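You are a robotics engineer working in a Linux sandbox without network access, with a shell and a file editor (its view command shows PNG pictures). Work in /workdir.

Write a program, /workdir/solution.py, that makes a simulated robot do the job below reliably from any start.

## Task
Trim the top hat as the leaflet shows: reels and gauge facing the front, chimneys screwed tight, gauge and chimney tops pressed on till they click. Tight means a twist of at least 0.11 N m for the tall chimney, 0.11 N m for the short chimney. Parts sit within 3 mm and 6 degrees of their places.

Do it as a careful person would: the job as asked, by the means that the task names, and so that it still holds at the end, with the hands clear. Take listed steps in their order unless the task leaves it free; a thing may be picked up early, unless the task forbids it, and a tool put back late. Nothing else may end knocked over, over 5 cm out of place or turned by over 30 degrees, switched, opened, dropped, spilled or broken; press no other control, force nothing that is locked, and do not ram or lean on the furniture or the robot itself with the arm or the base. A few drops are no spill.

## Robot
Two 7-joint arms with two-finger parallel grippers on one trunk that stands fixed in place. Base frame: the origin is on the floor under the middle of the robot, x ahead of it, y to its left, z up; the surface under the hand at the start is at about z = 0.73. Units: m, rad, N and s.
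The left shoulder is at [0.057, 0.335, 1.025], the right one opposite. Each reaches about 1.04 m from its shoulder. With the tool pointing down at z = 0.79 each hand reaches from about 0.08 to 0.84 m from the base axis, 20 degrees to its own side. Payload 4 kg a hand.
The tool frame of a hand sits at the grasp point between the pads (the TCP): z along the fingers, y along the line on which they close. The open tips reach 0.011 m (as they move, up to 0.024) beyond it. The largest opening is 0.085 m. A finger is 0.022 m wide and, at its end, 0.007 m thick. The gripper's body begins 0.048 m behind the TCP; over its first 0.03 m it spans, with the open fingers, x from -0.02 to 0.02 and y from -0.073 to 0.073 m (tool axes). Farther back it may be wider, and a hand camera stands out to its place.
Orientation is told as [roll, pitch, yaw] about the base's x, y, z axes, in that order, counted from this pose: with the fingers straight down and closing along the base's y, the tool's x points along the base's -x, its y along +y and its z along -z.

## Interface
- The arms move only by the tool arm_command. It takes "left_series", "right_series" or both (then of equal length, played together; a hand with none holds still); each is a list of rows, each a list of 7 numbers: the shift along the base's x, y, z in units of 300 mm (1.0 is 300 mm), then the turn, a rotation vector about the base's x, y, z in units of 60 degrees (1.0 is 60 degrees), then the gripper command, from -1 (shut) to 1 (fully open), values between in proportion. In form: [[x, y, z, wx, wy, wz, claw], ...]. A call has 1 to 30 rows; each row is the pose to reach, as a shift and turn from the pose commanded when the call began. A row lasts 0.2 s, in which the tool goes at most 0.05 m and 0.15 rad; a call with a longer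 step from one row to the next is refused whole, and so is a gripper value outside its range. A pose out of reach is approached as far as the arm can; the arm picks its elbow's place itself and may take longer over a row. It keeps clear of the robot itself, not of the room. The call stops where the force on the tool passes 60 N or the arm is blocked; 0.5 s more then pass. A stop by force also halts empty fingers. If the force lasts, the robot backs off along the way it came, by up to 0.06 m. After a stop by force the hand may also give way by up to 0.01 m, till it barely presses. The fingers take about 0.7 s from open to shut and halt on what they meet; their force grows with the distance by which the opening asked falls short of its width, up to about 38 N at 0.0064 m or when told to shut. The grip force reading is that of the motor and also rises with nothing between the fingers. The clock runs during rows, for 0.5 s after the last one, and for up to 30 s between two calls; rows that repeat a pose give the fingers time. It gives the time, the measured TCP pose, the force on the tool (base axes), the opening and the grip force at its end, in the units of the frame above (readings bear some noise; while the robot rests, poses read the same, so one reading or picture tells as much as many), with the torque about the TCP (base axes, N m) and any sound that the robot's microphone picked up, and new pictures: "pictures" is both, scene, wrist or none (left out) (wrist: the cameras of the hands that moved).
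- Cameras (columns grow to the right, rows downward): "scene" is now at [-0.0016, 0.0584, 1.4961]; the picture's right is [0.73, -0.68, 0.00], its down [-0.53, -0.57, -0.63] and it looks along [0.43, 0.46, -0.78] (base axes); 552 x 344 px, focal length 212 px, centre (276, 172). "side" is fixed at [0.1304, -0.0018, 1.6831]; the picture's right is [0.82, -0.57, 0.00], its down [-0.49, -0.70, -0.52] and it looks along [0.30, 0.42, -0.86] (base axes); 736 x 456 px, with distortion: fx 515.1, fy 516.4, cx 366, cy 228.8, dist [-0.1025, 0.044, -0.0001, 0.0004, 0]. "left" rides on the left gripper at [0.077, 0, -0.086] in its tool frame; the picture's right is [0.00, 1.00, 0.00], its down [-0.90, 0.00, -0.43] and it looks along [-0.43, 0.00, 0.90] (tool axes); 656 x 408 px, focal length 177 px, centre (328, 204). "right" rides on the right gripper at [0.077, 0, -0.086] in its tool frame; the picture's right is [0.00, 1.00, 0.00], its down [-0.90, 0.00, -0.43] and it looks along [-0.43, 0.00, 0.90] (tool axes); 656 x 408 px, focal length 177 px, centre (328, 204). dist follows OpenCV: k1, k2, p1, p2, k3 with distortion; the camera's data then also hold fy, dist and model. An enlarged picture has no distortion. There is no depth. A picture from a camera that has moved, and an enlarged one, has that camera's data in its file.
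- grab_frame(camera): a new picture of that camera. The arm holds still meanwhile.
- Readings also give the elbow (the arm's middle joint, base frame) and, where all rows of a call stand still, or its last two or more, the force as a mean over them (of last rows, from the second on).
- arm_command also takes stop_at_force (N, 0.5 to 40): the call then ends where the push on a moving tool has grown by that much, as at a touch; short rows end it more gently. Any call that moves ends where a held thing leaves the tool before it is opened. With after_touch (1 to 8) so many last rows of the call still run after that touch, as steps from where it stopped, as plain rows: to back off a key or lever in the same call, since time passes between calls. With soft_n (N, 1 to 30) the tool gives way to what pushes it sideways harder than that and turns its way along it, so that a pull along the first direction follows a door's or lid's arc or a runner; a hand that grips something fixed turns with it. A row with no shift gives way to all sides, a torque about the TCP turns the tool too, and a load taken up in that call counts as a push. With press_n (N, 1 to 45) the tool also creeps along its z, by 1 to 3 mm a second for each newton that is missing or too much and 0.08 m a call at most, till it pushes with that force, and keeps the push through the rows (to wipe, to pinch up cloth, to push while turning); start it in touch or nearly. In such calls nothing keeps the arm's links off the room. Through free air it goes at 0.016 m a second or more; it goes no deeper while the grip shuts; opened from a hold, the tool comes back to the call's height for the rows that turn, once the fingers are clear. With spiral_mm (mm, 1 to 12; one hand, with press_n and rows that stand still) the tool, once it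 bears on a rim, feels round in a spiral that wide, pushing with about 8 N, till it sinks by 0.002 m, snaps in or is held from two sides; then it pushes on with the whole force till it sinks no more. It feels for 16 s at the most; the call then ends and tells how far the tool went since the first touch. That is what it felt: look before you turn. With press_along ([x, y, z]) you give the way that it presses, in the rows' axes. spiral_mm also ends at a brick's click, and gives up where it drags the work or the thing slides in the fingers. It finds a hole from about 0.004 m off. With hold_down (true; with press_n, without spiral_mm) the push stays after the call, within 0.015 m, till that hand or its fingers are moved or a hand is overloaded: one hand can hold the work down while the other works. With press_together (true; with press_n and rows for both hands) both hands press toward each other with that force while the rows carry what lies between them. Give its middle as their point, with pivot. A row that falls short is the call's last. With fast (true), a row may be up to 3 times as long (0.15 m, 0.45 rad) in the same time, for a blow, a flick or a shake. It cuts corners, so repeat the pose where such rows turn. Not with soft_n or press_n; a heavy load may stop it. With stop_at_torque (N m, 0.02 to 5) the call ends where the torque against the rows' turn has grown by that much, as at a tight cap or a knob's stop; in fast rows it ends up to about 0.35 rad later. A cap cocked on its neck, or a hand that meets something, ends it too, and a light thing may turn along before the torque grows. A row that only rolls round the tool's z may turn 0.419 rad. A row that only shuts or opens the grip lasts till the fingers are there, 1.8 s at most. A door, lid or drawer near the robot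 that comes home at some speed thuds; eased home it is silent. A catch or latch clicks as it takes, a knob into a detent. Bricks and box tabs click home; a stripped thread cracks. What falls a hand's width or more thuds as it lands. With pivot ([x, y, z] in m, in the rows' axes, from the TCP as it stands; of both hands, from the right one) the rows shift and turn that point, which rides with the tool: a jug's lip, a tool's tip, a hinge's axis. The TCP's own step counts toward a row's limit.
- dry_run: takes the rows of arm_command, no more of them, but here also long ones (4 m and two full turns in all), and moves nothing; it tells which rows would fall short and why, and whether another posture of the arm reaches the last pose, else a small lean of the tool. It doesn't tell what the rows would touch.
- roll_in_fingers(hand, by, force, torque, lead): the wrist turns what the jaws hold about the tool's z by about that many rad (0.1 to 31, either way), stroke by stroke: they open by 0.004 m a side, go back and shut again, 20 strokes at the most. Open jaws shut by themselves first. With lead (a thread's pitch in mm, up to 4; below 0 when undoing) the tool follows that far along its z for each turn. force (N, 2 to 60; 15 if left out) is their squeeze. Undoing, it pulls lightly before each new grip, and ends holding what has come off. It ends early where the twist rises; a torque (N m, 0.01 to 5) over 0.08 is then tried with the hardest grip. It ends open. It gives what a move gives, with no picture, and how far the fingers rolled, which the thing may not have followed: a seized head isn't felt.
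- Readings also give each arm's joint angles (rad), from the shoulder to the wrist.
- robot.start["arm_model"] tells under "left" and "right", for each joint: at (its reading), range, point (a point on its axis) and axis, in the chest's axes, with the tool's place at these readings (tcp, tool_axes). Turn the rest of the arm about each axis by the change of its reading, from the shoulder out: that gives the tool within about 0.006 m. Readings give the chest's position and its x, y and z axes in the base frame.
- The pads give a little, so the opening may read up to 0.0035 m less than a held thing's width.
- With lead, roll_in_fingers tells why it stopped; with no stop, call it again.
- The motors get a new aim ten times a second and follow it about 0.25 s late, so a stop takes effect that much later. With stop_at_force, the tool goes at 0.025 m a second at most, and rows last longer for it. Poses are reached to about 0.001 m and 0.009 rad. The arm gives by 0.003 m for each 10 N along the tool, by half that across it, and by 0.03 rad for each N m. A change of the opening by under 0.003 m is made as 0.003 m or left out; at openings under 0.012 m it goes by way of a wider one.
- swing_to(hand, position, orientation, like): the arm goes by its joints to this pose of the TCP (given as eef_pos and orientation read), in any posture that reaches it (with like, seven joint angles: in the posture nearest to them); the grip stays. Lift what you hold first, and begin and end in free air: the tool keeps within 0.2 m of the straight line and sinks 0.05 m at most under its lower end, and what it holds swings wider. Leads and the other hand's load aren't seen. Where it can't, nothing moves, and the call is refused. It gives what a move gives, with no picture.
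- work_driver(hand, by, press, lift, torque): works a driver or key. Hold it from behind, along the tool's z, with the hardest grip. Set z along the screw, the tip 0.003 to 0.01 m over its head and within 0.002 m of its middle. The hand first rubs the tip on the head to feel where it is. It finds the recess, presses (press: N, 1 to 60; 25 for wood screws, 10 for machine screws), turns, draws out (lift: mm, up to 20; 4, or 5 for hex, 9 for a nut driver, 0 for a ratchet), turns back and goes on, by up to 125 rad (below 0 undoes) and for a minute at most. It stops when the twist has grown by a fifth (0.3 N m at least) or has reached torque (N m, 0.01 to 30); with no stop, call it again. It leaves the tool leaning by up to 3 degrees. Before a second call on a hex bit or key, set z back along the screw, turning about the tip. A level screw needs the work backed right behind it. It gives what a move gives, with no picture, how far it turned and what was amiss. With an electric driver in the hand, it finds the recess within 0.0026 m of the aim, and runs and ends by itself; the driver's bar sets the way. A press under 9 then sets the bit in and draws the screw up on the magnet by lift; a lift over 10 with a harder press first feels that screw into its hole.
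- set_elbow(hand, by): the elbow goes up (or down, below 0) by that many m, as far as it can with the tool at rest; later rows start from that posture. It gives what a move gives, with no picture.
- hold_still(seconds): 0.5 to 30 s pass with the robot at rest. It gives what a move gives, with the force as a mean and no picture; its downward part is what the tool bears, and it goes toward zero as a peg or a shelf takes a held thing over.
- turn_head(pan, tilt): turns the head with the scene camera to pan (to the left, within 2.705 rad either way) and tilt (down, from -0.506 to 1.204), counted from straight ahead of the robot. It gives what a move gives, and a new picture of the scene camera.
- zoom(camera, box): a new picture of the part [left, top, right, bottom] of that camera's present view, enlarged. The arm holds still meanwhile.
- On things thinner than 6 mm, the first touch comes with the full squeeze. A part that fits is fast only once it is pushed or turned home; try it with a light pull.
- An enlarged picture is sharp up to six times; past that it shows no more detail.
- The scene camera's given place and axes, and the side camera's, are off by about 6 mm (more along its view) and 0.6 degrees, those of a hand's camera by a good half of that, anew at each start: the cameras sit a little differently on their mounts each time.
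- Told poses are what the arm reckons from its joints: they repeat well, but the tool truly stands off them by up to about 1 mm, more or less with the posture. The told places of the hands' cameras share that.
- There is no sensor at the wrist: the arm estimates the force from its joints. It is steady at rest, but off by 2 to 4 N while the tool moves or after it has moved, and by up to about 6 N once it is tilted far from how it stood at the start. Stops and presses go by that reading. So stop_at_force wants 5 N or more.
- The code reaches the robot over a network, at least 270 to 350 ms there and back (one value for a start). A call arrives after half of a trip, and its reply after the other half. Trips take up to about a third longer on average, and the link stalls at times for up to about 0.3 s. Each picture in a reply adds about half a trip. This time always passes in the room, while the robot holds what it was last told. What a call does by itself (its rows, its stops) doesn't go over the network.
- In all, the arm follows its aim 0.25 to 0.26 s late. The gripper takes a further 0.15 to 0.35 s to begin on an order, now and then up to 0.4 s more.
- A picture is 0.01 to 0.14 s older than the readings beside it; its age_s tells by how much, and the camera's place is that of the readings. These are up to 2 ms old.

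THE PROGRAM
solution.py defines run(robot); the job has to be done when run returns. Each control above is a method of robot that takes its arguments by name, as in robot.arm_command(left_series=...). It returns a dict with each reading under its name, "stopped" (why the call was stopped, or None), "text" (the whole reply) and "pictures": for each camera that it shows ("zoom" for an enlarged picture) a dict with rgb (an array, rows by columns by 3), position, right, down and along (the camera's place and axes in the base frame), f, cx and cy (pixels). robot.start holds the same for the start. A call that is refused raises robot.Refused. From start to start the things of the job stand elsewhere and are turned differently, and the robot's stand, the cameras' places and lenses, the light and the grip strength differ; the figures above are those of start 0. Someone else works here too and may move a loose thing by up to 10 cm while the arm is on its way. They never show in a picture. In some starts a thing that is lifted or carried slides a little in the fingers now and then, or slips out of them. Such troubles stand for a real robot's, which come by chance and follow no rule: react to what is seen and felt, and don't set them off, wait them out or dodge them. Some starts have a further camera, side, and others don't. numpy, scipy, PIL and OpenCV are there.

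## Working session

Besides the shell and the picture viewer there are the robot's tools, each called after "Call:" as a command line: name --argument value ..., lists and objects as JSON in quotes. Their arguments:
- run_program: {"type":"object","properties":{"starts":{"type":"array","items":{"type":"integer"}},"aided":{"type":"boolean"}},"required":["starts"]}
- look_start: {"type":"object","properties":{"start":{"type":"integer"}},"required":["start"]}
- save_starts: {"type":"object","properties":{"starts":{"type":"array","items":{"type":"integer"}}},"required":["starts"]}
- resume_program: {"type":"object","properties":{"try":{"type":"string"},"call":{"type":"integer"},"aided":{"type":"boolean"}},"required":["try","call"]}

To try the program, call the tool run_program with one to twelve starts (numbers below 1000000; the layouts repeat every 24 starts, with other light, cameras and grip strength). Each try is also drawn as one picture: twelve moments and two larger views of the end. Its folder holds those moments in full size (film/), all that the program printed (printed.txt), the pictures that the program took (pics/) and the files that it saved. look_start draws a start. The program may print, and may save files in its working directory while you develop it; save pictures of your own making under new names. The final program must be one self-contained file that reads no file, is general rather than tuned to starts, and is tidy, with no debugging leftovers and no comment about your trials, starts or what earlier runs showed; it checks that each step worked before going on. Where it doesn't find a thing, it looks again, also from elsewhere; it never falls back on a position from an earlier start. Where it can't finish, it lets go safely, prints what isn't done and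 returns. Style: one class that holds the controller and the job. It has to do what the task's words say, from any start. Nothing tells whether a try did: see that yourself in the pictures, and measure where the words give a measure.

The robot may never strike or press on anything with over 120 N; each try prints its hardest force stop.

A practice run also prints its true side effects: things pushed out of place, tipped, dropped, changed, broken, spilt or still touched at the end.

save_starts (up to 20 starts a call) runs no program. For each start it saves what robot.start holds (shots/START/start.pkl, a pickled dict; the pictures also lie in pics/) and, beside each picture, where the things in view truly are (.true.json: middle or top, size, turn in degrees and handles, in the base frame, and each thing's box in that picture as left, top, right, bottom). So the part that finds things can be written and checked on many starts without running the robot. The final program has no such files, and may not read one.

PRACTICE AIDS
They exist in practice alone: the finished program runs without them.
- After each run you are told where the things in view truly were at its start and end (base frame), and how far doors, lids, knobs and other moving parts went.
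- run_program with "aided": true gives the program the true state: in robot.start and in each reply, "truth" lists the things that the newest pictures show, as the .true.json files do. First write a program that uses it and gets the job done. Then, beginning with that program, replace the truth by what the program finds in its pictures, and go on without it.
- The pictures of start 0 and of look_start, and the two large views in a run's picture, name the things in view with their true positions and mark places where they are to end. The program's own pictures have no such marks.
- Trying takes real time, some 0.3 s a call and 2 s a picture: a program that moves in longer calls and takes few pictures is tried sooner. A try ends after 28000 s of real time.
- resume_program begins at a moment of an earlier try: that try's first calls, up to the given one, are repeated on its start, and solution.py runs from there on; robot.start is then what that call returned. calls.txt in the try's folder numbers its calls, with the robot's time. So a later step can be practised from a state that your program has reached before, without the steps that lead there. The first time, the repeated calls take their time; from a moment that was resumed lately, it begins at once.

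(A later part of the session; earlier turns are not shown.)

```bash
cd /workdir; sed -n 1,400p src/s7_job.py
```

```text
# ---------------------------------------------------------------- the controller and the job

GAP = 5 * MM
PITCH, THREAD_TURNS = 1.25 * MM, 3.05
FEELING = [np.zeros(3)] * 2 + [1.6 * MM * polar(1, angle)[:3, 0] for angle in (0, 180, 60, 240, 120, 300)]
SEEN, SURE = 0.36, 0.55


class Trouble(Exception):
    """A step didn't work out."""


class HatTrimmer:
    def __init__(self, robot):
        self.robot, self.reply = robot, robot.start
        self.lens = {hand: robot.start["pictures"][hand] for hand in SHOULDERS}
        self.mount = {hand: inverse(self.tool(hand)) @ camera_pose(self.lens[hand]) for hand in SHOULDERS}
        self.opening = {hand: self.width(hand) for hand in SHOULDERS}
        self.things, self.on_hat, self.calibrated, self.balked = {}, ["hat"], [], []
        self.hand, self.held, self.last_seen, self.home = None, None, {}, None
        self.turns, self.tight, self.mistakes = {}, [], []

    # ------------------------------------------------------------ moving

    def call(self, name, **arguments):
        try:
            reply = getattr(self.robot, name)(**arguments)
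        except self.robot.Refused as refusal:
            raise Trouble(f"the robot refused {name}: {refusal}") from None
        if "left_eef_pos" in reply:
            self.reply = reply
        return reply

    def tool(self, hand=None):
        hand = hand or self.hand
        pose = shift(self.reply[hand + "_eef_pos"])
        pose[:3, :3] = Rotation.from_euler("xyz", self.reply[hand + "_orientation"]).as_matrix()
        return pose @ FINGERS_DOWN

    def width(self, hand=None):
        return self.reply[(hand or self.hand) + "_gripper_width"]

    def spin(self):
        joint = self.reply[self.hand + "_joint angles"][6] * SIDES[self.hand]
        return joint + wrap(arm_state(self.hand, self.tool())[2] - joint)

    def swivel(self):
        """How far the elbow is swung outward from its highest place."""
        _, middle, up, aside = elbow_circle(self.hand, self.tool())
        elbow = self.reply[self.hand + "_elbow"] - SHOULDERS[self.hand] - middle
        return np.arctan2(elbow @ aside, elbow @ up)

    def mind_elbow(self, roll=0.0):
        """Keeps the elbow swung out, which keeps the wrist bent; rolling the hand will drag it along."""
        drift, swivel = 0.25 * roll * SIDES[self.hand], self.swivel()
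        up = elbow_circle(self.hand, self.tool())[2]
        if swivel > 0 and up[2] > 0.1 and not 18 * DEG < swivel + drift < 85 * DEG:
            wanted = np.clip(SWIVEL - 0.6 * drift, 20 * DEG, 85 * DEG)
            self.call("set_elbow", hand=self.hand, by=round(up[2] * (np.cos(wanted) - np.cos(swivel)), 4))

    def play(self, poses, **options):
        """Runs the tool through poses 0.2 s apart; tells whether it got to the last one."""
        claw = float(np.clip(self.opening[self.hand] / 0.0425 - 1, -1, 1))
        for first in range(0, len(poses), 30):
            steps = [difference(self.tool(), pose) for pose in poses[first:first + 30]]
            rows = [[*(move / 0.3), *(spin / 60 / DEG), claw] for move, spin in steps]
            reply = self.call("arm_command", **{self.hand + "_series": np.round(rows, 6).tolist()}, **options)
            if self.held and self.width() < max(self.held.width - 6 * MM, 0.3 * self.held.width):
                self.lose_hold()
            if reply["stopped"] or "out of reach" in reply["text"]:
                return False
        return True

    def move(self, goal, speed=0.15, **options):
        return self.play(paced([self.tool(), goal], speed, 0.6), **options)

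    def grip(self, opening):
        self.opening[self.hand] = opening
        self.play([self.tool()])
        return self.width()

    def lose_hold(self):
        name, self.held = self.held.name, None
        self.forget(name, self.tool()[:3, 3])
        raise Trouble(f"the {name} slipped out of the fingers")

    def body(self):
        """Points on the hand and on what it holds, in the tool's frame."""
        if self.held:
            load = apply(self.held.pose, self.things[self.held.name].shape.points)
            return np.concatenate([hand_points(round(self.held.width / MM), 8 * MM), load])
        return hand_points(round(max(self.opening[self.hand], self.width()) / MM), 8 * MM)

    def slack(self, path, points, solids):
        """By how much a path keeps the room it should; it may be tighter near its ends."""
        ends = [clearance(apply(pose, points), solids) for pose in (path[0], path[-1])]
        along = np.cumsum([0] + [np.linalg.norm(a[:3, 3] - b[:3, 3]) for a, b in zip(path, path[1:])])
        wanted = np.minimum(*(end - 0.3 * abs(end) + 0.08 * way for end, way in zip(ends, (along, along[-1] - along))))
        return min(clearance(apply(pose, points), solids, 0.012) - min(want, 0.012) for pose, want in zip(path, wanted))

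    def travel(self, goal):
        """Goes to a pose by the lowest path that is clear of everything known."""
        start, points, solids = self.tool(), self.body(), self.solids(self.held and self.held.name)
        best = (-np.inf, None)
        for level in max(start[2, 3], goal[2, 3]) + np.array([-1, 0, 0.02, 0.045, 0.075, 0.11, 0.15, 0.2, 0.26]):
            a, b = (within_reach(self.hand, raised(p, level - p[2, 3])) if level > p[2, 3] else p for p in (start, goal))
            path = line(start, a)[:-1] + arc(self.hand, a, b, self.spin()) + line(b, goal)[1:]
            best = max(best, (self.slack(path, points, solids), path), key=lambda pair: pair[0])
            if best[0] >= 0:
                break
        if best[0] < -8 * MM:
            raise Trouble("no clear way for the hand")
        self.mind_elbow(arm_state(self.hand, goal)[2] - self.spin())
        arrived = self.play(paced(best[1], 0.2, 0.66))
        self.mind_elbow()
        if not arrived and not (self.near(goal, 0.04, 0.5) and self.move(goal)):
            self.balked.append(goal)
            raise Trouble("the arm didn't get to its goal")

    def near(self, pose, length, angle):
        move, spin = difference(self.tool(), pose)
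        return np.linalg.norm(move) < length and np.linalg.norm(spin) < angle

    def park(self):
        spot = SHOULDERS[self.hand] * (1, 1.5, 1) + (0.25, 0, 0.08)
        pose = with_spin(self.hand, shift(spot) @ FINGERS_DOWN, np.clip(self.spin(), -1.5, 1.5))
        if not self.near(pose, 0.02, 0.2):
            self.travel(pose)
        if self.swivel() < 3 * DEG:
            self.call("set_elbow", hand=self.hand, by=0.3)
            self.move(self.tool() @ turn(Z * 0.9 * SIDES[self.hand]))
            self.mind_elbow()

    def use(self, hand):
        """Makes a hand the working one, with the other out of its way."""
        if hand != self.hand:
            self.hand = next(other for other in SHOULDERS if other != hand)
            self.park()
            self.hand = hand
        if self.swivel() < 3 * DEG:
            self.park()

    # ------------------------------------------------------------ what is where

    def note(self, name, kind, pose, entry=0.0):
        self.things[name] = Record(shape=kind, pose=pose, entry=entry)

    def forget(self, name, point):
        del self.things[name]
        self.last_seen[name] = point

    def solids(self, *without):
        if "board" not in self.things:
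            return [box((-2000, 2000), (-2000, 2000), (0, 1000))]
        return [solid for name, thing in self.things.items() if name not in without
                for solid in placed(thing.shape.solids, thing.pose)]

    def update(self, name, pose):
        """Takes a new pose for a thing; all that is on the hat moves as one."""
        step = pose @ inverse(self.things[name].pose)
        for other in self.on_hat if name in self.on_hat else [name]:
            self.things[other].pose = step @ self.things[other].pose

    def where(self, place):
        return self.things[place.carrier].pose @ place.pose

    def nearest_hand(self, point):
        return min(self.calibrated or SHOULDERS,
                   key=lambda hand: np.linalg.norm(SHOULDERS[hand] - point) - 0.12 * (hand == self.hand))

    # ------------------------------------------------------------ looking

    def picture(self, points, margin):
        """An enlarged picture by the working hand's camera that takes in the points."""
        lens, mount = self.lens[self.hand], self.mount[self.hand]
        q = apply(inverse(self.tool() @ mount), np.reshape(points, (-1, 3)))
        depth = np.maximum(q[:, 2:], 0.05)
        size = np.array(lens["rgb"].shape[1::-1])
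        low, high = (np.clip((lens["cx"], lens["cy"]) + lens["f"] * (q[:, :2] + side * margin) / depth, 0, size)
                     for side in (-1, 1))
        low, high = low.min(0), high.max(0)
        half = size / 2 * np.clip(np.max((high - low) / size), 0.22, 0.9)
        middle = np.clip((low + high) / 2, half, size - half)
        reply = self.call("zoom", camera=self.hand, box=np.round([*(middle - half), *(middle + half)], 1).tolist())
        screens = placed(hand_solids(round(self.width() / MM)), self.tool())
        return make_view(reply["pictures"]["zoom"], self.tool() @ mount, screens)

    def view_from(self, eye, point):
        """Brings the camera as near to `eye` as the arm allows, facing the point."""
        poses, points, solids = ATTITUDES.copy(), self.body(), self.solids()
        for _ in range(14):
            poses[:, :3, 3] = eye - poses[:, :3, :3] @ CAMERA[:3, 3]
            askew = np.arccos(np.clip(poses[:, :3, 2] @ unit(point - eye), -1, 1))
            cost = strain(self.hand, poses) + 8 * askew ** 2 + 0.3 * abs(arm_state(self.hand, poses)[2] - self.spin())
            for k in np.argsort(cost)[:12]:
                if cost[k] < 6 and clearance(apply(poses[k], points), solids, 0.03) >= 0.025:
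                    return self.travel(poses[k].copy())
            level = (eye - SHOULDERS[self.hand]) * (1, 1, 0)
            eye = eye + unit(level) * np.clip(0.45 - np.linalg.norm(level), -0.03, 0.03) + 0.01 * Z
        raise Trouble("no place to look from")

    def toward_arm(self, point, angle=0.0):
        return apply(turn(Z * angle), unit((SHOULDERS[self.hand] - point) * (1, 1, 0)))

    def find_hat(self):
        """Picks out likely hats in wide pictures and lets a hand's camera confirm one."""
        pictures = list(self.robot.start["pictures"].items())
        pictures = [picture for name, picture in pictures if name != "side"]
        for pan in (None, 0.0, 0.7, -0.7):
            if pan is not None:
                pictures = list(self.call("turn_head", pan=pan, tilt=0.9)["pictures"].values())
            for pose in likely_hats([make_view(picture, camera_pose(picture)) for picture in pictures]):
                top = apply(pose, 0.09 * Z)
                self.use(self.nearest_hand(top))
                self.view_from(top + 0.12 * self.toward_arm(top) + 0.3 * Z, top)
                views = [self.picture(top, 0.13)]
                pose, _ = track(views, HAT.solids[:3], [pose], 0.04, 3 * MM, LYING_FLAT)
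                poses = [pose @ at(0, 0, 0, yaw) for yaw in range(0, 360, 3)]
                pose, studs = track(views, HAT.solids[3:], poses, 3 * MM, MM, LYING_FLAT)
                pose, share = fit_pose(views, HAT.solids, pose, LYING_FLAT)
                if min(share, studs) > SEEN:
                    self.note("hat", HAT, pose)
                    self.note("board", BOARD, pose)
                    return
        raise Trouble("the hat is nowhere to be seen")

    def calibrate(self):
        """Finds how the hand's camera truly sits, from the crown seen with the wrist turned three ways."""
        hat, views, tools = self.things["hat"].pose, [], []
        top = apply(hat, 0.09 * Z)
        azimuth = np.arctan2(*self.toward_arm(top)[1::-1])
        for spin in np.array([-2.0, 0.0, 2.0]) * (1 if self.spin() < 0 else -1):
            poses = [with_spin(self.hand, backed(shift(top) @ leaning(lean * DEG, azimuth, 0), 0.09), spin)
                     for lean in range(0, 50, 5)]
            poses = [pose for pose in poses if arm_state(self.hand, pose)[0] < 0.7
                     and clearance(apply(pose, self.body()), self.solids()) > 0.012]
            if poses:
                self.travel(poses[0])
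                views.append(self.picture(top, 0.1))
                tools.append(self.tool())
        mount = self.mount[self.hand]
        step, share = fit_edges(views, HAT.solids, lambda x: (nudge(hat, x[:6]), [t @ nudge(mount, x[6:]) for t in tools]),
                                [*LYING_FLAT, *[4 * MM] * 3, *[0.5 * DEG] * 3], reaches=(20, 14, 9, 6, 4, 2.5, 1.5, 1.5))
        if len(views) > 1 and share > SEEN:
            self.mount[self.hand] = nudge(mount, step[6:])
            self.update("hat", nudge(hat, step[:6]))
            self.calibrated.append(self.hand)

    def look_over(self, spots):
        """Pictures of spots on the table, from two sides."""
        middle, views = np.mean(spots, 0), []
        self.use(self.nearest_hand(middle))
        for angle in (-0.9, 0.9):
            self.view_from(middle + 0.12 * self.toward_arm(middle, angle) + 0.28 * Z, middle)
            views += [self.picture(spot, 0.15) for spot in spots]
        return views

    def floor(self, points):
        """The height of what lies under the points."""
        floors = [("board", 0), ("hat", 0), ("hat", 2)] + [("plate", 0)] * ("plate" in self.on_hat)
        height = np.full(len(points), TABLE)
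        for name, index in floors:
            solid, = placed(self.things[name].shape.solids[index:index + 1], self.things[name].pose)
            level = np.column_stack([points[:, :2], np.full(len(points), solid.middle[2])])
            height = np.where(distance(solid, level) < 0, solid.frame[2, 3] + solid.z[1], height)
        return height

    def is_free(self, kind, pose):
        """Whether a part seen at that pose would be clear of all that is known, and not an old mistake."""
        middle = apply(pose, kind.mark)
        return (clearance(apply(pose, kind.points), self.solids()) > -4 * MM
                and not any(kind is old and np.linalg.norm(middle - point) < 0.008 for old, point in self.mistakes))

    def identify(self, views, spots):
        """Adds the missing parts that the pictures show round the spots."""
        def missing():
            return [name for name in LEAFLET if name not in self.things]

        def accept(sightings, least):
            reels = []
            for share, kind, pose, standing in sorted(sightings, key=lambda sighting: -sighting[0]):
                names = [name for name in missing() if LEAFLET[name].shape is kind]
                if share > least and names and self.is_free(kind, pose):
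                    self.note(names[0], kind, pose)
                    reels += [names[0]] * (kind is REEL)
                    if standing:
                        self.things[names[0]].entry = HOLDERS[kind.holder].solids[0].z[1]
                        self.note(f"{kind.holder} {len(self.things)}", HOLDERS[kind.holder], pose)
            return reels

        reels = []
        if "band" in missing():
            accept(band_sightings(views, spots, self.solids("board")), SEEN)
        points = np.concatenate([spot + grid(0.14, 0.004) for spot in spots])
        points[:, 2] = self.floor(points)
        marks, sightings = busy_spots(views, points, self.solids("board")), []
        for lying, least in ((False, SURE), (True, SEEN)):
            for mark in marks:
                kinds = {id(LEAFLET[name].shape): LEAFLET[name].shape for name in missing() if name != "band"}
                if kinds and clearance(mark[None] + 0.012 * Z, self.solids("board", "hat")) > 0.008:
                    found = [self.settle(views, *sighting) for sighting in
                             part_sightings(views, kinds.values(), mark, lying, self.solids("board"))]
                    reels += accept(found, SURE)
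                    sightings += found
            if lying:
                reels += accept(sightings, least)
        self.name_reels(views, reels)

    def settle(self, views, share, kind, pose, standing):
        """A sighting, with its pose set flat on what lies under it if it is nearly so."""
        flat = flat_pose(*pose[:2, 3], self.floor(pose[None, :3, 3])[0], heading(pose))
        if tilt(pose) < (2.5 if kind is PLATE else 12) * DEG and abs(flat[2, 3] - pose[2, 3]) < 4 * MM:
            pose, _ = fit_pose(views, kind.solids, flat, LYING_FLAT, self.solids("board"))
            pose = flat_pose(*pose[:2, 3], flat[2, 3], heading(pose))
        return share, kind, pose, standing

    def name_reels(self, views, names):
        """Gives reels that were just found the names of their threads' colours."""
        hues = [thread_hue(views, self.things[name].pose, self.solids("board", name)) for name in names]
        things = [self.things.pop(name) for name in names]
        free = [name for name in HUES if name not in self.things]
        cost = np.array([[wrap(hue - HUES[name] * DEG) ** 2 for name in free] for hue in hues]).reshape(-1, len(free) or 1)
        for k, choice in zip(*linear_sum_assignment(cost)):
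            self.things[free[choice]] = things[k]

    def survey(self, names):
        """Looks for the parts where they were last seen, then all over the table."""
        board = self.things["board"].pose
        rounds = [[self.last_seen[name] * (1, 1, 0) + BOARD_TOP * Z] for name in names if name in self.last_seen]
        rounds += [apply(board, np.array([(x, y, 0) for x, y in spots]) * MM) for spots in SURVEY]
        for spots in rounds:
            self.identify(self.look_over(spots), spots)
            if all(name in self.things for name in names):
                return
        raise Trouble("not seen anywhere: " + ", ".join(name for name in names if name not in self.things))

    def locate(self, name, view, radius=0.012, swing=5 * DEG, about=None):
        """Finds a thing anew near its known pose; tells whether it is there."""
        thing, step = self.things[name], 1.5 * MM
        upright = tilt(thing.pose) < 1 * DEG
        swing = 0.0 if upright and thing.shape.fold > 2 else swing
        about = apply(thing.pose, thing.shape.mark) if about is None else about
        screens = self.solids(name, "board", self.held and self.held.name)
        if self.held:
            screens += placed(self.things[self.held.name].shape.solids, self.tool() @ self.held.pose)
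        pose, share = track([view], thing.shape.solids, turned(thing.pose, about, swing, thing.shape.solids, step),
                            radius, step, LYING_FLAT if upright else LYING_ANYHOW, screens)
        if share > SEEN:
            self.update(name, flat_pose(*pose[:2, 3], thing.pose[2, 3], heading(pose)) if upright else pose)
        return share > SEEN

    def look_at(self, name, margin=0.02):
        thing = self.things[name]
        return self.picture(apply(thing.pose, thing.shape.points), margin)

    def look_in_hand(self):
        """Measures how the held part sits in the fingers."""
        held, kind = self.held, self.things[self.held.name].shape
        view = self.picture(apply(self.tool() @ held.pose, kind.points), 0.012)
        view.camera, view.screens = self.mount[self.hand], hand_solids(round(self.width() / MM))
        poses = turned(held.pose, held.handle, 20 * DEG, kind.solids, 1.5 * MM, Y)
        slid, loose = track([view], kind.solids, poses, 0.014, 1.5 * MM,
                            [3 * MM, 0.4 * MM, 3 * MM, 2 * DEG, 5 * DEG, 2 * DEG], axis=Y)
        kept, tight = fit_pose([view], kind.solids, held.pose,
                               [0.4 * MM, 0.3 * MM, 0.4 * MM, 0.5 * DEG, 0.5 * DEG, 0.5 * DEG])
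        if max(loose, tight) > SEEN:
            held.pose = kept if tight > loose - 0.04 else slid

    # ------------------------------------------------------------ planning

    def ease(self, hand, kind, pose, entry):
        """What each grasp of a part at that pose costs the arm; infinite if it is out of reach."""
        tools = pose @ kind.grasps
        cost = strain(hand, tools) + kind.costs[:, None] + 0.4 * (hand != self.hand) + 4 * (hand not in self.calibrated)
        cost += 0.3 * (strain(hand, raised(tools, entry + 0.02)) + strain(hand, backed(tools, 0.06)))
        cost[abs(tools[..., 2, 1]) > 0.3] = np.inf
        floor = apply(pose, kind.points)[:, 2].min()
        for width in np.unique(kind.widths):
            these = kind.widths == width
            lowest = np.min(tools[these][..., 2, :3] @ hand_corners(round((width + 2 * GAP) / MM)).T, -1)
            cost[these] += np.where(lowest + tools[these][..., 2, 3] > floor + 1.5 * MM, 0, np.inf)
        for failed in self.balked:
            alike = np.einsum("...ij,ij->...", tools[..., :3, :3], failed[:3, :3]) > 2.85
            cost[alike & (np.linalg.norm(tools[..., :3, 3] - failed[:3, 3], axis=-1) < 0.1)] += 6
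        return cost

    def crowding(self, kind, pose, entry, tool, width, others):
        """What the lack of room costs a hand that comes to a part along its fingers and lifts it."""
        points = hand_points(round((width + 2 * GAP) / MM), 4 * MM)
        with_part = others + placed(kind.solids, pose)
        room = 7 * MM
        ways = [(backed(tool, length), with_part) for length in (0, 0.015, 0.035, 0.06)]
        for way, solids in ways + [(raised(tool, height), others) for height in np.arange(0.02, entry + 0.02, 0.02)]:
            room = clearance(apply(way, points), solids, room)
            if room < 1.2 * MM:
                return np.inf
        return (max(4.5 * MM - room, 0) / (2.5 * MM)) ** 2

    def stops(self, name):
        """Places where a part may be put down to be taken anew."""
```

```bash
cd /workdir; sed -n 401,771p src/s7_job.py
```

```text
        thing, board = self.things[name], self.things["board"].pose
        kind, others = thing.shape, self.solids(name, "board")
        size = max(np.linalg.norm(apply(rest, kind.points)[:, :2], axis=1).max() for rest in kind.rests)
        spots = np.array([(x, y, 12) for x in range(-380, 381, 20) for y in range(-120, 121, 20)]) * MM
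        spots = spots[np.all(abs(spots[:, :2]) < (0.43, 0.165) - 0.7 * size, 1)]
        room = np.min([distance(solid, apply(board, spots)) for solid in others], 0) - size
        chosen = set()
        for hand, wish in itertools.product(SHOULDERS, (0.0, 1.0)):
            away = abs(np.linalg.norm((apply(board, spots) - SHOULDERS[hand])[:, :2], axis=1) - 0.48)
            way = np.linalg.norm(apply(board, spots) - thing.pose[:3, 3], axis=1)
            chosen.add(np.argmin(np.where(room > 0.01, away + wish * way - 3 * np.minimum(room, 0.05), np.inf)))
        places = [seat(kind, "board", shift(*spots[k, :2], 0) @ at(0, 0, 0, yaw) @ rest, 0)
                  for k in chosen if room[k] > 0.01 for rest in kind.rests
                  for yaw in range(0, 1 if kind.fold > 2 and tilt(rest) < DEG else 360, 15 if kind.fold == 1 else 30)]
        for holder, stand in self.things.items():
            if kind.holder and holder.startswith(kind.holder) and clearance(
                    apply(stand.pose, [0.03 * Z]), self.solids(name, holder)) > 5 * MM:
                places += [seat(kind, holder, at(0, 0, 0, yaw), stand.shape.solids[0].z[1] / MM)
                           for yaw in range(0, 360 // kind.fold, 15)]
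        return places

    def route(self, name, places):
        """The first move of the cheapest way to bring a part to places[0], by way of the other places."""
        thing, hands, others = self.things[name], list(SHOULDERS), self.solids(name)
        kind = thing.shape
        nodes = [(thing.pose, thing.entry)] + [(self.where(place), place.entry) for place in places]
        cost = np.array([[self.ease(hand, kind, *node) for hand in hands] for node in nodes], np.float32)
        if places[0].carrier != "board":
            cost[1, [hand not in self.calibrated for hand in hands]] = np.inf
        checked, best = np.zeros(cost.shape, bool), cost.min(-1)
        while chain := cheapest_chain(best.reshape(len(nodes), -1)):
            grips = [(node, *np.unravel_index(hold, best.shape[1:])) for start, end, hold in chain for node in (start, end)]
            grips = [(*grip, cost[grip].argmin()) for grip in grips]
            unchecked = [grip for grip in grips if not checked[grip]]
            if not unchecked:
                (_, hand, k, twin), (end, _, _, end_twin) = grips[:2]
                return Record(hand=hands[hand], grasp=kind.grasps[k, twin], width=kind.widths[k], place=places[end - 1],
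                              goal=nodes[end][0] @ kind.grasps[k, end_twin])
            for grip in unchecked:
                node, _, k, twin = grip
                extra = self.crowding(kind, *nodes[node], nodes[node][0] @ kind.grasps[k, twin], kind.widths[k], others)
                cost[node, :, k, twin] += extra
                checked[node, :, k, twin] = True
                best[node, :, k] = cost[node, :, k].min(-1)
                if extra > 0:
                    break
        return None

    def plan(self, name):
        move = self.route(name, [LEAFLET[name]]) or self.route(name, [LEAFLET[name], *self.stops(name)])
        if not move:
            raise Trouble(f"no way to bring the {name} to its place")
        return move

    # ------------------------------------------------------------ handling

    def standoff(self, kind, grasp):
        """How far back along the fingers the hand is clear of a part."""
        q = apply(inverse(grasp), kind.points)
        return np.clip(0.04 - q[np.hypot(q[:, 0], q[:, 1]) < 0.03, 2].min(), 0.035, 0.09)

    def take_hold(self, name, hand, grasp, width):
        """Looks at a part from close by and shuts the fingers on it; False if it has been moved."""
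        thing = self.things[name]
        self.use(hand)
        self.opening[hand] = width + 2 * GAP
        planned, standoff = thing.pose @ grasp, self.standoff(thing.shape, grasp)
        self.travel(within_reach(hand, backed(planned, standoff)))
        if not self.locate(name, self.look_at(name, 0.03), 0.025, 15 * DEG):
            if name not in self.on_hat:
                self.mistakes.append((thing.shape, apply(thing.pose, thing.shape.mark)))
                self.forget(name, planned[:3, 3])
            raise Trouble(f"the {name} isn't where it was")
        tool = thing.pose @ grasp
        move, spin = difference(planned, tool)
        if np.linalg.norm(move) > 6 * MM or np.linalg.norm(spin) > 6 * DEG:
            return False
        self.move(within_reach(hand, backed(tool, standoff - 0.008)))
        self.move(tool, 0.05, stop_at_force=12)
        if self.near(tool, 2.5 * MM, 0.05):
            felt = self.grip(0)
            if max(width - 4 * MM, 0.3 * width) < felt < width + 2.5 * MM:
                return True
        self.let_go(width, standoff)
        raise Trouble(f"the fingers didn't get hold of the {name}")

    def let_go(self, width, standoff):
        self.held = None
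        self.grip(width + 2 * GAP)
        self.move(within_reach(self.hand, backed(self.tool(), standoff)), 0.1)

    def pick(self, name, move):
        if not self.take_hold(name, move.hand, move.grasp, move.width):
            return False
        thing = self.things[name]
        pose = inverse(self.tool()) @ thing.pose
        pose[1, 3] = inverse(move.grasp)[1, 3]
        self.held = Record(name=name, pose=pose, width=move.width, handle=12 * MM * Z)
        self.move(raised(self.tool(), thing.entry + 0.012), 0.06)
        return True

    def goal(self, place, like):
        """The tool's pose that puts the held part at its place, turned much like the one given."""
        held, pose, others = self.held, self.where(place), self.solids(self.held.name)
        tools = pose @ place.shape.twins @ inverse(held.pose)
        cost = strain(self.hand, tools) + [8 * np.linalg.norm(difference(like, tool)[1]) for tool in tools]
        points = hand_points(round(held.width / MM) + 4, 4 * MM)
        for k in np.argsort(cost):
            if np.isfinite(cost[k]) and clearance(apply(tools[k], points), others) > 0:
                return tools[k]
        raise Trouble(f"the {held.name} sits badly in the fingers")

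    def take_aim(self, place, goal):
        """Hovers where the camera sees the place past the held part, and measures both."""
        carrier, points, others = self.things[place.carrier], self.body(), self.solids(self.held.name)
        target = self.where(place)
        reach = np.hypot(*place.shape.points[:, :2].T).max() + 0.012
        marks = skin([solid for solid in placed(carrier.shape.solids, carrier.pose) if solid.stuff], 4 * MM)
        marks = marks[(np.hypot(*(marks - target[:3, 3])[:, :2].T) < reach) & (marks[:, 2] > target[2, 3])]
        load = hand_solids(round(self.held.width / MM)) + placed(place.shape.solids, self.held.pose)

        def merit(pose):
            free = np.isfinite(strain(self.hand, pose)) and clearance(apply(pose, points), others) > 0.008
            covered = hidden(placed(load, pose), marks, (pose @ CAMERA)[:3, 3]).mean() if len(marks) else 0
            return 5 * free - covered - 3 * np.linalg.norm(pose[:3, 3] - goal[:3, 3])

        shifts = [np.zeros(3)] + [polar(r, angle)[:3, 3] for r in (25, 50, 80) for angle in range(0, 360, 45)]
        self.travel(max((within_reach(self.hand, shift(way + (place.entry + height) * Z) @ goal)
                         for way in shifts for height in (0.02, 0.04)), key=merit))
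        self.look_in_hand()
        if place.carrier != "board":
            view = self.picture(marks, 0.05)
            if not self.locate(place.carrier, view):
                raise Trouble(f"the {place.carrier} isn't where it was")

    def put(self, place, goal):
        """Slides the held part onto its place, feeling round if it lands beside it."""
        for attempt, offset in enumerate(FEELING):
            if attempt in (0, 1, 5):
                self.take_aim(place, self.goal(place, goal))
            goal = shift(offset) @ self.goal(place, goal)
            above = raised(goal, place.entry + 6 * MM)
            self.travel(above)
            self.move(raised(goal, -1.5 * MM), 0.02, stop_at_force=9)
            if not place.entry or self.tool()[2, 3] - goal[2, 3] < max(0.3 * place.entry, 7.5 * MM * bool(place.joint)):
                return goal
            self.move(raised(above, 4 * MM), 0.06)
        raise Trouble(f"the {self.held.name} won't go onto its place")

    def heard(self, word):
        return word in self.reply["text"]

    def press(self, goal):
        """Pushes the held part down, harder each time, till it clicks."""
        for force in (8, 8, 8, 8, 8):
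            if self.heard("click"):
                return
            self.move(raised(self.tool(), -0.006), 0.008, stop_at_force=force)

    def check(self, name):
        """Looks whether a part that was let go sits at its place; if so it now belongs to the hat."""
        place, thing = LEAFLET[name], self.things[name]
        view = self.look_at(name, 0.04)
        self.locate(place.carrier, view, 0.006, 3 * DEG)
        target = self.where(place)
        poses = [raised(target, height) for height in np.arange(0, place.entry + 0.004, 0.004)]
        pose, share = track([view], thing.shape.solids, poses, 0.006, 1.5 * MM, LYING_ANYHOW, self.solids(name, "board"))
        if share < SEEN:
            self.forget(name, target[:3, 3])
            raise Trouble(f"the {name} isn't on the hat")
        thing.pose, thing.entry = pose, place.entry
        off, twist = pose[:3, 3] - target[:3, 3], wrap(heading(pose) - heading(target)) * (thing.shape.fold <= 2)
        if np.hypot(*off[:2]) > 4 * MM or off[2] > (8 if place.joint == "screw" else 4) * MM or abs(twist) > 4 * DEG:
            raise Trouble(f"the {name} doesn't sit right")
        thing.pose = flat_pose(*pose[:2, 3], target[2, 3], heading(pose)) if thing.shape.fold == 1 else target
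        if place.joint == "screw":
            thing.pose, self.turns[name] = raised(target, PITCH * THREAD_TURNS), 0.0
        self.on_hat.append(name)

    def strokes(self, name):
        """The hand, first grasp, width and sweep of the best clockwise strokes round a chimney."""
        kind, pose, others = self.things[name].shape, self.where(LEAFLET[name]), self.solids(name)
        cost = np.array([self.ease(hand, kind, pose, 0.0) for hand in self.calibrated])
        checked = np.zeros(cost.shape[1:], bool)
        while True:
            sums = np.cumsum([np.roll(cost, k, -1) for k in range(15)], 0)
            merit = np.array([sums[count] / (count + 1) + 12 / count for count in range(3, 15)])
            if np.isinf(merit.min()):
                raise Trouble(f"no room to turn the {name}")
            count, hand, k, first = np.unravel_index(merit.argmin(), merit.shape)
            twins = (first - np.arange(count + 4)) % kind.fold
            if checked[k, twins].all():
                return self.calibrated[hand], kind.grasps[k, first], kind.widths[k], (count + 3) * 2 * np.pi / kind.fold
            for twin in twins[~checked[k, twins]]:
                cost[:, k, twin] += self.crowding(kind, pose, 0.0, pose @ kind.grasps[k, twin], kind.widths[k], others)
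                checked[k, twin] = True

    def hat_turn(self, axis):
        """Looks how far the hat has turned clockwise round a stud since it was last seen."""
        before = heading(self.things["hat"].pose)
        if not self.locate("plate", self.look_at("plate", 0.03), 0.006, 50 * DEG, axis):
            raise Trouble("the plate can't be made out")
        return wrap(before - heading(self.things["hat"].pose))

    def screw(self, name):
        """Screws a chimney down till the whole hat turns with it, then on against a light press.

        The hat's own friction on the board takes more than the twist asked for, and the press adds to it.
        """
        thing = self.things[name]
        hand, grasp, width, sweep = self.strokes(name)
        if not self.take_hold(name, hand, grasp, width):
            return
        start, axis, dragged = thing.pose @ grasp, thing.pose[:3, 3], 0.0

        def stroke(angle, sink):
            return [raised(turn(-Z * angle * share, axis) @ start, -sink * share)
                    for share in np.linspace(0, 1, int(angle / 0.1) + 2)]

        while dragged < 5 * DEG:
            if self.turns[name] > THREAD_TURNS + 2:
                self.let_go(width, self.standoff(thing.shape, grasp))
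                raise Trouble(f"the {name} doesn't get tight")
            angle = np.clip((THREAD_TURNS - 0.15 - self.turns[name]) * 2 * np.pi, 30 * DEG, sweep)
            sink = PITCH * np.clip(THREAD_TURNS - self.turns[name], 0, angle / (2 * np.pi))
            self.play(paced(stroke(angle, sink), 0.2, 0.66))
            self.turns[name] += angle / (2 * np.pi)
            self.grip(width + 2 * GAP)
            start, thing.pose = raised(start, -sink), raised(thing.pose, -sink)
            if self.turns[name] > THREAD_TURNS - 0.5:
                dragged += self.hat_turn(axis)
            self.play(paced(stroke(angle, 0)[::-1], 0.2, 0.66))
            self.mind_elbow(angle / 2)
            self.grip(0)
        start = raised(start, -2 * MM)
        self.move(start, 0.02)
        self.play(paced(stroke(35 * DEG, 0), 0.2, 0.5))
        self.let_go(width, self.standoff(thing.shape, grasp))
        self.hat_turn(axis)
        thing.pose = self.where(LEAFLET[name])
        self.tight.append(name)

    def working_pose(self):
        """The hat's pose nearest to its home at which the places that are still empty are in reach."""
        hat, loose = self.things["hat"].pose, self.solids("board", *self.on_hat)
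        places = [place for name, place in LEAFLET.items() if name not in self.on_hat]
        way = unit((SHOULDERS[self.nearest_hand(hat[:3, 3])] - hat[:3, 3]) * (1, 1, 0))
        brim = skin(HAT.solids[:1], 0.01)

        def burden(length, yaw):
            pose = shift(way * length) @ self.home @ at(0, 0, 0, yaw)
            step, others = pose @ inverse(hat), self.solids(*self.on_hat)
            others += placed([solid for name in self.on_hat for solid in
                              placed(self.things[name].shape.solids, self.things[name].pose)], step)
            if length and clearance(apply(pose, brim), loose) < 5 * MM:
                return np.inf, pose
            worst = max(self.easiest(place.shape, step @ self.where(place), place.entry, others) for place in places)
            return worst + 40 * length + yaw / 12, pose

        return min(itertools.starmap(burden, itertools.product((0, 0.02, 0.04), (0, 12, 24))), key=lambda pair: pair[0])[1]

    def easiest(self, kind, pose, entry, others):
        """The least that it costs to hold a part at a pose."""
        cost = np.min([self.ease(hand, kind, pose, entry) for hand in self.calibrated], 0)
        least = np.inf
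        for k, twin in zip(*np.unravel_index(np.argsort(cost, None), cost.shape)):
            if cost[k, twin] >= least:
                break
            tool = pose @ kind.grasps[k, twin]
            least = min(least, cost[k, twin] + self.crowding(kind, pose, entry, tool, kind.widths[k], others))
        return least

    def hat_is_at(self, pose):
        move, spin = difference(self.things["hat"].pose, pose)
        return np.linalg.norm(move) < 0.01 and np.linalg.norm(spin) < 4 * DEG

    def slide_hat(self, pose, name):
        """Slides the hat to a pose by one of the parts that are fast on it."""
        if self.hat_is_at(pose):
            return
        thing, others = self.things[name], self.solids(name)
        kind, step = thing.shape, pose @ inverse(self.things["hat"].pose)
        cost = np.array([self.ease(hand, kind, thing.pose, 0) + self.ease(hand, kind, step @ thing.pose, 0)
                         for hand in self.calibrated])
        for hand, k, twin in zip(*np.unravel_index(np.argsort(cost, None), cost.shape)):
            grasp, width = kind.grasps[k, twin], kind.widths[k]
            if np.isinf(cost[hand, k, twin]):
                raise Trouble("no way to slide the hat")
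            if self.crowding(kind, thing.pose, 0, thing.pose @ grasp, width, others) < 0.5:
                break
        if self.take_hold(name, self.calibrated[hand], grasp, width):
            start = self.tool()
            self.move(raised(step @ start, 1 * MM), 0.04, stop_at_force=15)
            self.update(name, flat_pose(*(self.tool() @ inverse(start) @ thing.pose)[:2, 3], thing.pose[2, 3],
                                        heading(self.tool() @ inverse(start) @ thing.pose)))
            self.let_go(width, self.standoff(kind, grasp))
            self.locate("plate", self.look_at("plate", 0.03), 0.012, 12 * DEG)

    # ------------------------------------------------------------ the job

    def put_away(self):
        """Sets down whatever is still held, where there is room."""
        held = self.held
        thing = self.things[held.name]
        for place in sorted(self.stops(held.name), key=lambda place: tilt(place.pose)):
            try:
                goal = self.goal(place, self.tool())
            except Trouble:
                continue
            self.put(place, goal)
            thing.pose, thing.entry = self.where(place), place.entry
            break
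        self.let_go(held.width, self.standoff(thing.shape, inverse(held.pose)))

    def bring(self, name):
        """Makes one move with a part: to its place, or to a stop on the way there."""
        if name not in self.things:
            self.survey([name])
        move = self.plan(name)
        if not self.pick(name, move):
            return
        goal = self.put(move.place, move.goal)
        if move.place.joint == "click":
            self.press(goal)
        thing, grasp = self.things[name], inverse(self.held.pose)
        thing.pose, thing.entry = self.where(move.place), move.place.entry
        self.let_go(move.width, self.standoff(thing.shape, grasp))
        if move.place is LEAFLET[name]:
            self.check(name)

    def persist(self, step, done, tries):
        """Repeats a step till it is done, recovering from what goes wrong."""
        trouble = Trouble("too many tries")
        for _ in range(tries):
            try:
                if self.held:
                    self.put_away()
                step()
            except Trouble as error:
                trouble = error
                print("trying again:", error)
            if done():
                return
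        raise trouble

    def get_ready(self):
        self.find_hat()
        for hand in sorted(SHOULDERS, key=lambda hand: hand != self.hand):
            if hand == self.hand or np.linalg.norm(self.things["hat"].pose[:2, 3] - SHOULDERS[hand][:2]) < 0.87:
                self.use(hand)
                self.calibrate()
        self.things["board"].pose = self.things["hat"].pose
        self.survey(list(LEAFLET))

    def run(self):
        self.get_ready()
        for name, place in LEAFLET.items():
            self.persist(lambda: self.bring(name), lambda: name in self.on_hat, 10)
            if name == "plate":
                self.home = self.things["hat"].pose
            if place.joint == "screw":
                self.persist(lambda: self.screw(name), lambda: name in self.tight, 4)
            if name == "ball":
                pose = self.working_pose()
                self.persist(lambda: self.slide_hat(pose, "plate"), lambda: self.hat_is_at(pose), 3)
        self.persist(lambda: self.slide_hat(self.home, "short chimney"), lambda: self.hat_is_at(self.home), 3)
        self.park()


def run(robot):
    HatTrimmer(robot).run()
```

```bash
cd /workdir; for f in lib truth mock h2 x1; do echo "#### $f"; cat dev/$f.py; done
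```

```text
#### lib
import sys,glob,pickle,time,json
sys.path.insert(0,'/workdir/dev')
for _f in sorted(glob.glob('/workdir/src/s*.py')): exec(compile(open(_f).read(),_f,'exec'))
from sheet import sheet
from util import load
np.set_printoptions(suppress=True,precision=4,linewidth=160)
def draw(view, items, scale=1, gamma=0.8):
    im=(255*(np.clip(view.rgb,0,255)/255)**gamma).astype(np.uint8)
    im=cv2.resize(im,None,fx=scale,fy=scale,interpolation=cv2.INTER_CUBIC)
    for solids,pose in items:
        P,px,n=seen_edges(view,solids,pose,4)
        for q in px[inside(view,px,0)]:
            x,y=((q+0.5)*scale).astype(int); im[y:y+max(1,scale//2+1),x:x+max(1,scale//2+1)]=(0,255,0)
    return im
#### truth
NAMES={'hat':'felt top hat','band':'leather hatband','plate':'crown plate','cone':'cone cowl','ball':'ball whistle','gauge':'steam gauge','board':'grey project board'}
def true_of(T,name,near=None):
    key=NAMES.get(name, 'copper feather' if name.endswith(' feather') else name.replace(' reel',' thread reel'))
    c=[t for t in T if t['name']==key]
    if near is not None and c: return min(c,key=lambda t:np.linalg.norm(np.array(t['centre'])-near))
    return c[0] if c else None
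def centre_of(name,kind,pose):
    if name=='hat': return apply(pose,(0,0,0.055))
    if name=='band': return apply(pose,(0,-0.0148,0.017))
    return apply(pose,(kind.points.min(0)+kind.points.max(0))/2*(0,0,1))
def versus(T,name,kind,pose):
    if name=='board' or 'holder' in name: return ''
    c=centre_of(name,kind,pose); t=true_of(T,name,c)
    if t is None: return 'notruth'
    d=(c-t['centre'])*1e3
    s='d(%.1f %.1f %.1f)'%tuple(d)+' tilt %.0f/%d'%(tilt(pose)/DEG,t['tilt'])
    if kind.fold<=2: s+=' dyaw %.1f'%(wrap((heading(pose)-t['yaw']*DEG)*kind.fold)/kind.fold/DEG)
    return s
#### mock
exec(open('/workdir/dev/lib.py').read()); exec(open('/workdir/dev/truth.py').read())
class R:
    class Refused(Exception): pass
def from_truth(t,kind,name):
    c=np.array(t['centre'])
    if t['tilt']<15:
        p=flat_pose(*c[:2],t['foot_top_z'][0] if t['tilt']<1 else 0.739,t['yaw']*DEG)
        return p@at(0,14.8) if name=='band' else p
    rest=min(kind.rests,key=lambda r:abs(tilt(r)/DEG-t['tilt']))
    return flat_pose(*c[:2],0.73 if c[2]<0.745 and name=='cone' else 0.739,t['yaw']*DEG+YAW)@rest
class Mock(HatTrimmer):
    def __init__(s,n):
        r=R(); r.start=pickle.load(open(f'shots/{n}/start.pkl','rb')); super().__init__(r); s.reply=dict(r.start); s.clock=0; s.pics=0; s.log=[]
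        s.T=[]
        for f in glob.glob(f'shots/{n}/pics/*.true.json'):
            T=json.load(open(f)); T=T if isinstance(T,list) else T['things']
            s.T+=[t for t in T if not any(t['centre']==o['centre'] for o in s.T)]
        s.want=0
    def call(s,name,**a):
        if name=='arm_command':
            rows=np.array(a[s.hand+'_series']); T0=s.tool(); prev=T0
            for r in rows:
                T=nudge(T0,np.r_[r[:3]*0.3,r[3:6]*60*DEG]); d,w=difference(prev,T); prev=T
                assert np.linalg.norm(d)<0.05 and np.linalg.norm(w)<0.15,(d,w)
                st=arm_state(s.hand,T)
                if st[0]>0.733 or st[0]<0.24 or st[1]>2.1 or abs(st[2])>2.95: s.log.append('!reach%s'%np.round(st,3))
            s.clock+=0.2*len(rows)+0.85
            s.reply[s.hand+'_eef_pos']=T[:3,3]; s.reply[s.hand+'_orientation']=Rotation.from_matrix((T@FINGERS_DOWN)[:3,:3]).as_euler('xyz')
            s.reply[s.hand+'_gripper_width']=s.opening[s.hand] or s.want
            j=[0]*7; j[6]=arm_state(s.hand,T)[2]*(1 if s.hand=='left' else -1); s.reply[s.hand+'_joint angles']=j; s.reply['text']='click'
        return s.reply
    def swivel(s): return SWIVEL
    def working_pose(s):
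        t0=time.time(); p=super().working_pose(); d,w=difference(s.home,p); s.log.append('hat %.0f %.0f %.0fs'%(np.linalg.norm(d)*1e3,w[2]/DEG,time.time()-t0)); return p
    def picture(s,*a): s.pics+=1; return Record()
    def locate(s,*a,**k): return True
    def look_in_hand(s): s.pics+=1
    def take_hold(s,name,hand,grasp,width): s.want=width; return super().take_hold(name,hand,grasp,width)
    def hat_turn(s,axis): s.pics+=1; return 10*DEG if list(s.turns.values())[-1]>3.1 else 0
    def check(s,name):
        s.on_hat.append(name); s.pics+=1
        if LEAFLET[name].joint=='screw': s.turns[name]=0.; s.things[name].pose=raised(s.things[name].pose,PITCH*THREAD_TURNS)
    def find_hat(s):
        t=true_of(s.T,'hat'); H=flat_pose(*t['centre'][:2],BOARD_TOP,t['yaw']*DEG); top=apply(H,0.09*Z)
        s.use(s.nearest_hand(top)); s.view_from(top+0.12*s.toward_arm(top)+0.3*Z,top)
        s.note('hat',HAT,H); s.note('board',BOARD,H)
    def calibrate(s):
        global fit_edges; fit_edges=lambda v,*a,**k:(np.zeros(12),1.0); super().calibrate()
    def identify(s,views,spots):
        if len(spots)==3: return
        F=[t for t in s.T if 'feather' in t['name']]
        for name,p in LEAFLET.items():
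            t=F.pop() if 'feather' in name else true_of(s.T,name)
            s.note(name,p.shape,from_truth(t,p.shape,name))
            if p.shape.holder and t['tilt']<5:
                s.things[name].entry=HOLDERS[p.shape.holder].solids[0].z[1]; s.note(p.shape.holder+' %d'%len(s.things),HOLDERS[p.shape.holder],s.things[name].pose)
    def plan(s,name):
        t0=time.time(); m=super().plan(name); lean=lambda T:np.arccos(min(1,-T[2,2]))/DEG; P=s.things[name].pose@m.grasp
        s.log.append('%s:%s %.0f/%.0f%s%s%s'%(name[:3]+name[-1],m.hand[0],lean(P),lean(m.goal),'v'*bool(min(P[2,0],m.goal[2,0])<-0.1),'' if m.place is LEAFLET[name] else '(stop)',' %.0fs'%(time.time()-t0) if time.time()-t0>1.5 else '')); return m
    def strokes(s,name):
        t0=time.time(); r=super().strokes(name); s.log.append('screw:%s %.0f sw%.0f %.0fs'%(r[0][0],np.arccos(min(1,-r[1][2,2]))/DEG,r[3]/DEG,time.time()-t0)); return r
YAW=0
if __name__=='__main__':
  for n in map(int,sys.argv[1:]):
    m=Mock(n); t0=time.time()
    try: m.run()
    except Trouble as e: m.log.append('FAIL '+str(e))
    print(n,'cpu %.0f sim %.0f pics %d'%(time.time()-t0,m.clock,m.pics),', '.join(m.log),flush=True)
#### h2
exec(open('/workdir/dev/lib.py').read()); exec(open('/workdir/dev/truth.py').read())
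class R: pass
for n in map(int,sys.argv[1:]):
    S=pickle.load(open(f'runs/007_start{n}/shots.pkl','rb')); r=R(); r.start=pickle.load(open(f'shots/{n}/start.pkl','rb'))
    T=json.load(open(f'shots/{n}/pics/000_side.true.json')); T=T if isinstance(T,list) else T['things']
    t=true_of(T,'hat'); H=flat_pose(*t['centre'][:2],BOARD_TOP,t['yaw']*DEG)
    b=HatTrimmer(r); mount=b.mount['left']
    mk=lambda s,m: make_view(s,s['tool']@m,placed(hand_solids(round(s['width']*1e3)),s['tool']))
    V=[mk(s,mount) for s in S[:4]]; H0=nudge(H,np.array([.003,-.003,0,0,0,.02])); t0=time.time()
    step,share=fit_edges(V,HAT.solids,lambda x:(nudge(H0,x[:6]),[s['tool']@nudge(mount,x[6:]) for s in S[:4]]),[*LYING_FLAT,*[4*MM]*3,*[.5*DEG]*3],reaches=(20,14,9,6,4,2.5,1.5,1.5))
    mount=nudge(mount,step[6:]); H1=nudge(H0,step[:6]); print(n,'cal',share,step[6:9]*1e3,step[9:]/DEG,versus(T,'hat',HAT,H1),'%.1fs'%(time.time()-t0))
    b.note('hat',HAT,H1); b.note('board',BOARD,H1)
    V=[mk(s,mount) for s in S[4:]]
    _ps=part_sightings
    def part_sightings(views,kinds,spot,lying,screens):
        out=_ps(views,kinds,spot,lying,screens)
        print('   spot',np.round(apply(inverse(H1),spot)*1e3),lying,[([k for k,v in LEAFLET.items() if v.shape is o[1]][0][-8:],round(o[0],2)) for o in out]); return out
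    _th=thread_hue
    def thread_hue(*a):
        h=_th(*a); print('   hue %.0f'%(h/DEG%360)); return h
    t0=time.time(); b.identify(V[2:],apply(H1,np.array([(x,y,0) for x,y in SURVEY[0]])*MM)); print('%.1fs'%(time.time()-t0))
    t0=time.time(); b.identify(V[:2],apply(H1,np.array([(x,y,0) for x,y in SURVEY[1]])*MM)); print('%.1fs'%(time.time()-t0))
    part_sightings=_ps; thread_hue=_th
    for k,v in b.things.items(): print('  ',k,versus(T,k,v.shape,v.pose))
    sheet([draw(v,[(t.shape.solids,t.pose) for t in b.things.values()]) for v in V],'dev/a.png',3,656)
#### x1
def run(robot):
    b=HatTrimmer(robot); H=flat_pose(0.45,0.5,BOARD_TOP,-90*DEG); b.note('hat',HAT,H); b.note('board',BOARD,H)
    print([(j['range']) for j in robot.start['arm_model']['left']['joints']] if 'joints' in robot.start['arm_model']['left'] else robot.start['arm_model']['left'])
    def rep(tag):
        w,m,u,a=elbow_circle(b.hand,b.tool()); e=np.array(b.reply[b.hand+'_elbow'])-SHOULDERS[b.hand]-m
        print(tag,'t',b.reply['time'],'psi %.0f'%(np.arctan2(e@a,e@u)/DEG),np.round(b.joints(),2),np.round(arm_state(b.hand,b.tool()),2),b.reply['stopped'],b.reply[b.hand+'_eef_pos'])
    real=b.call
    b.call=lambda name,**k: None if name=='set_elbow' else real(name,**k)
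    for h in ('right','left'):
        b.hand=h; rep(h); b.park(); rep('park'); r=real('set_elbow',hand=h,by=-0.05); rep('elbow'); print(r['text'][-200:].split('\n')[-1])
    for p,spin,lean,az in [((150,-125,90),0,0,0),((330,-120,90),0,0,0),((0,-114,170),0,0,0),((0,-114,170),2,0,0),((0,-114,170),-2,0,0),((34,16,170),-2,0,0),((34,16,170),2,0,0),((300,120,200),0,0,0),((-300,0,100),0,0,0),((100,-150,100),1,30,0),((100,-150,100),1,20,90),((100,-150,100),1,20,-90),((0,-114,170),0,0,0)]:
        T=with_spin('left',shift(apply(H,np.array(p)*MM))@leaning(lean*DEG,az*DEG,0),spin)
        try: b.travel(T)
        except Trouble as e: print(e)
        rep(str((p,spin,lean,az)))
```

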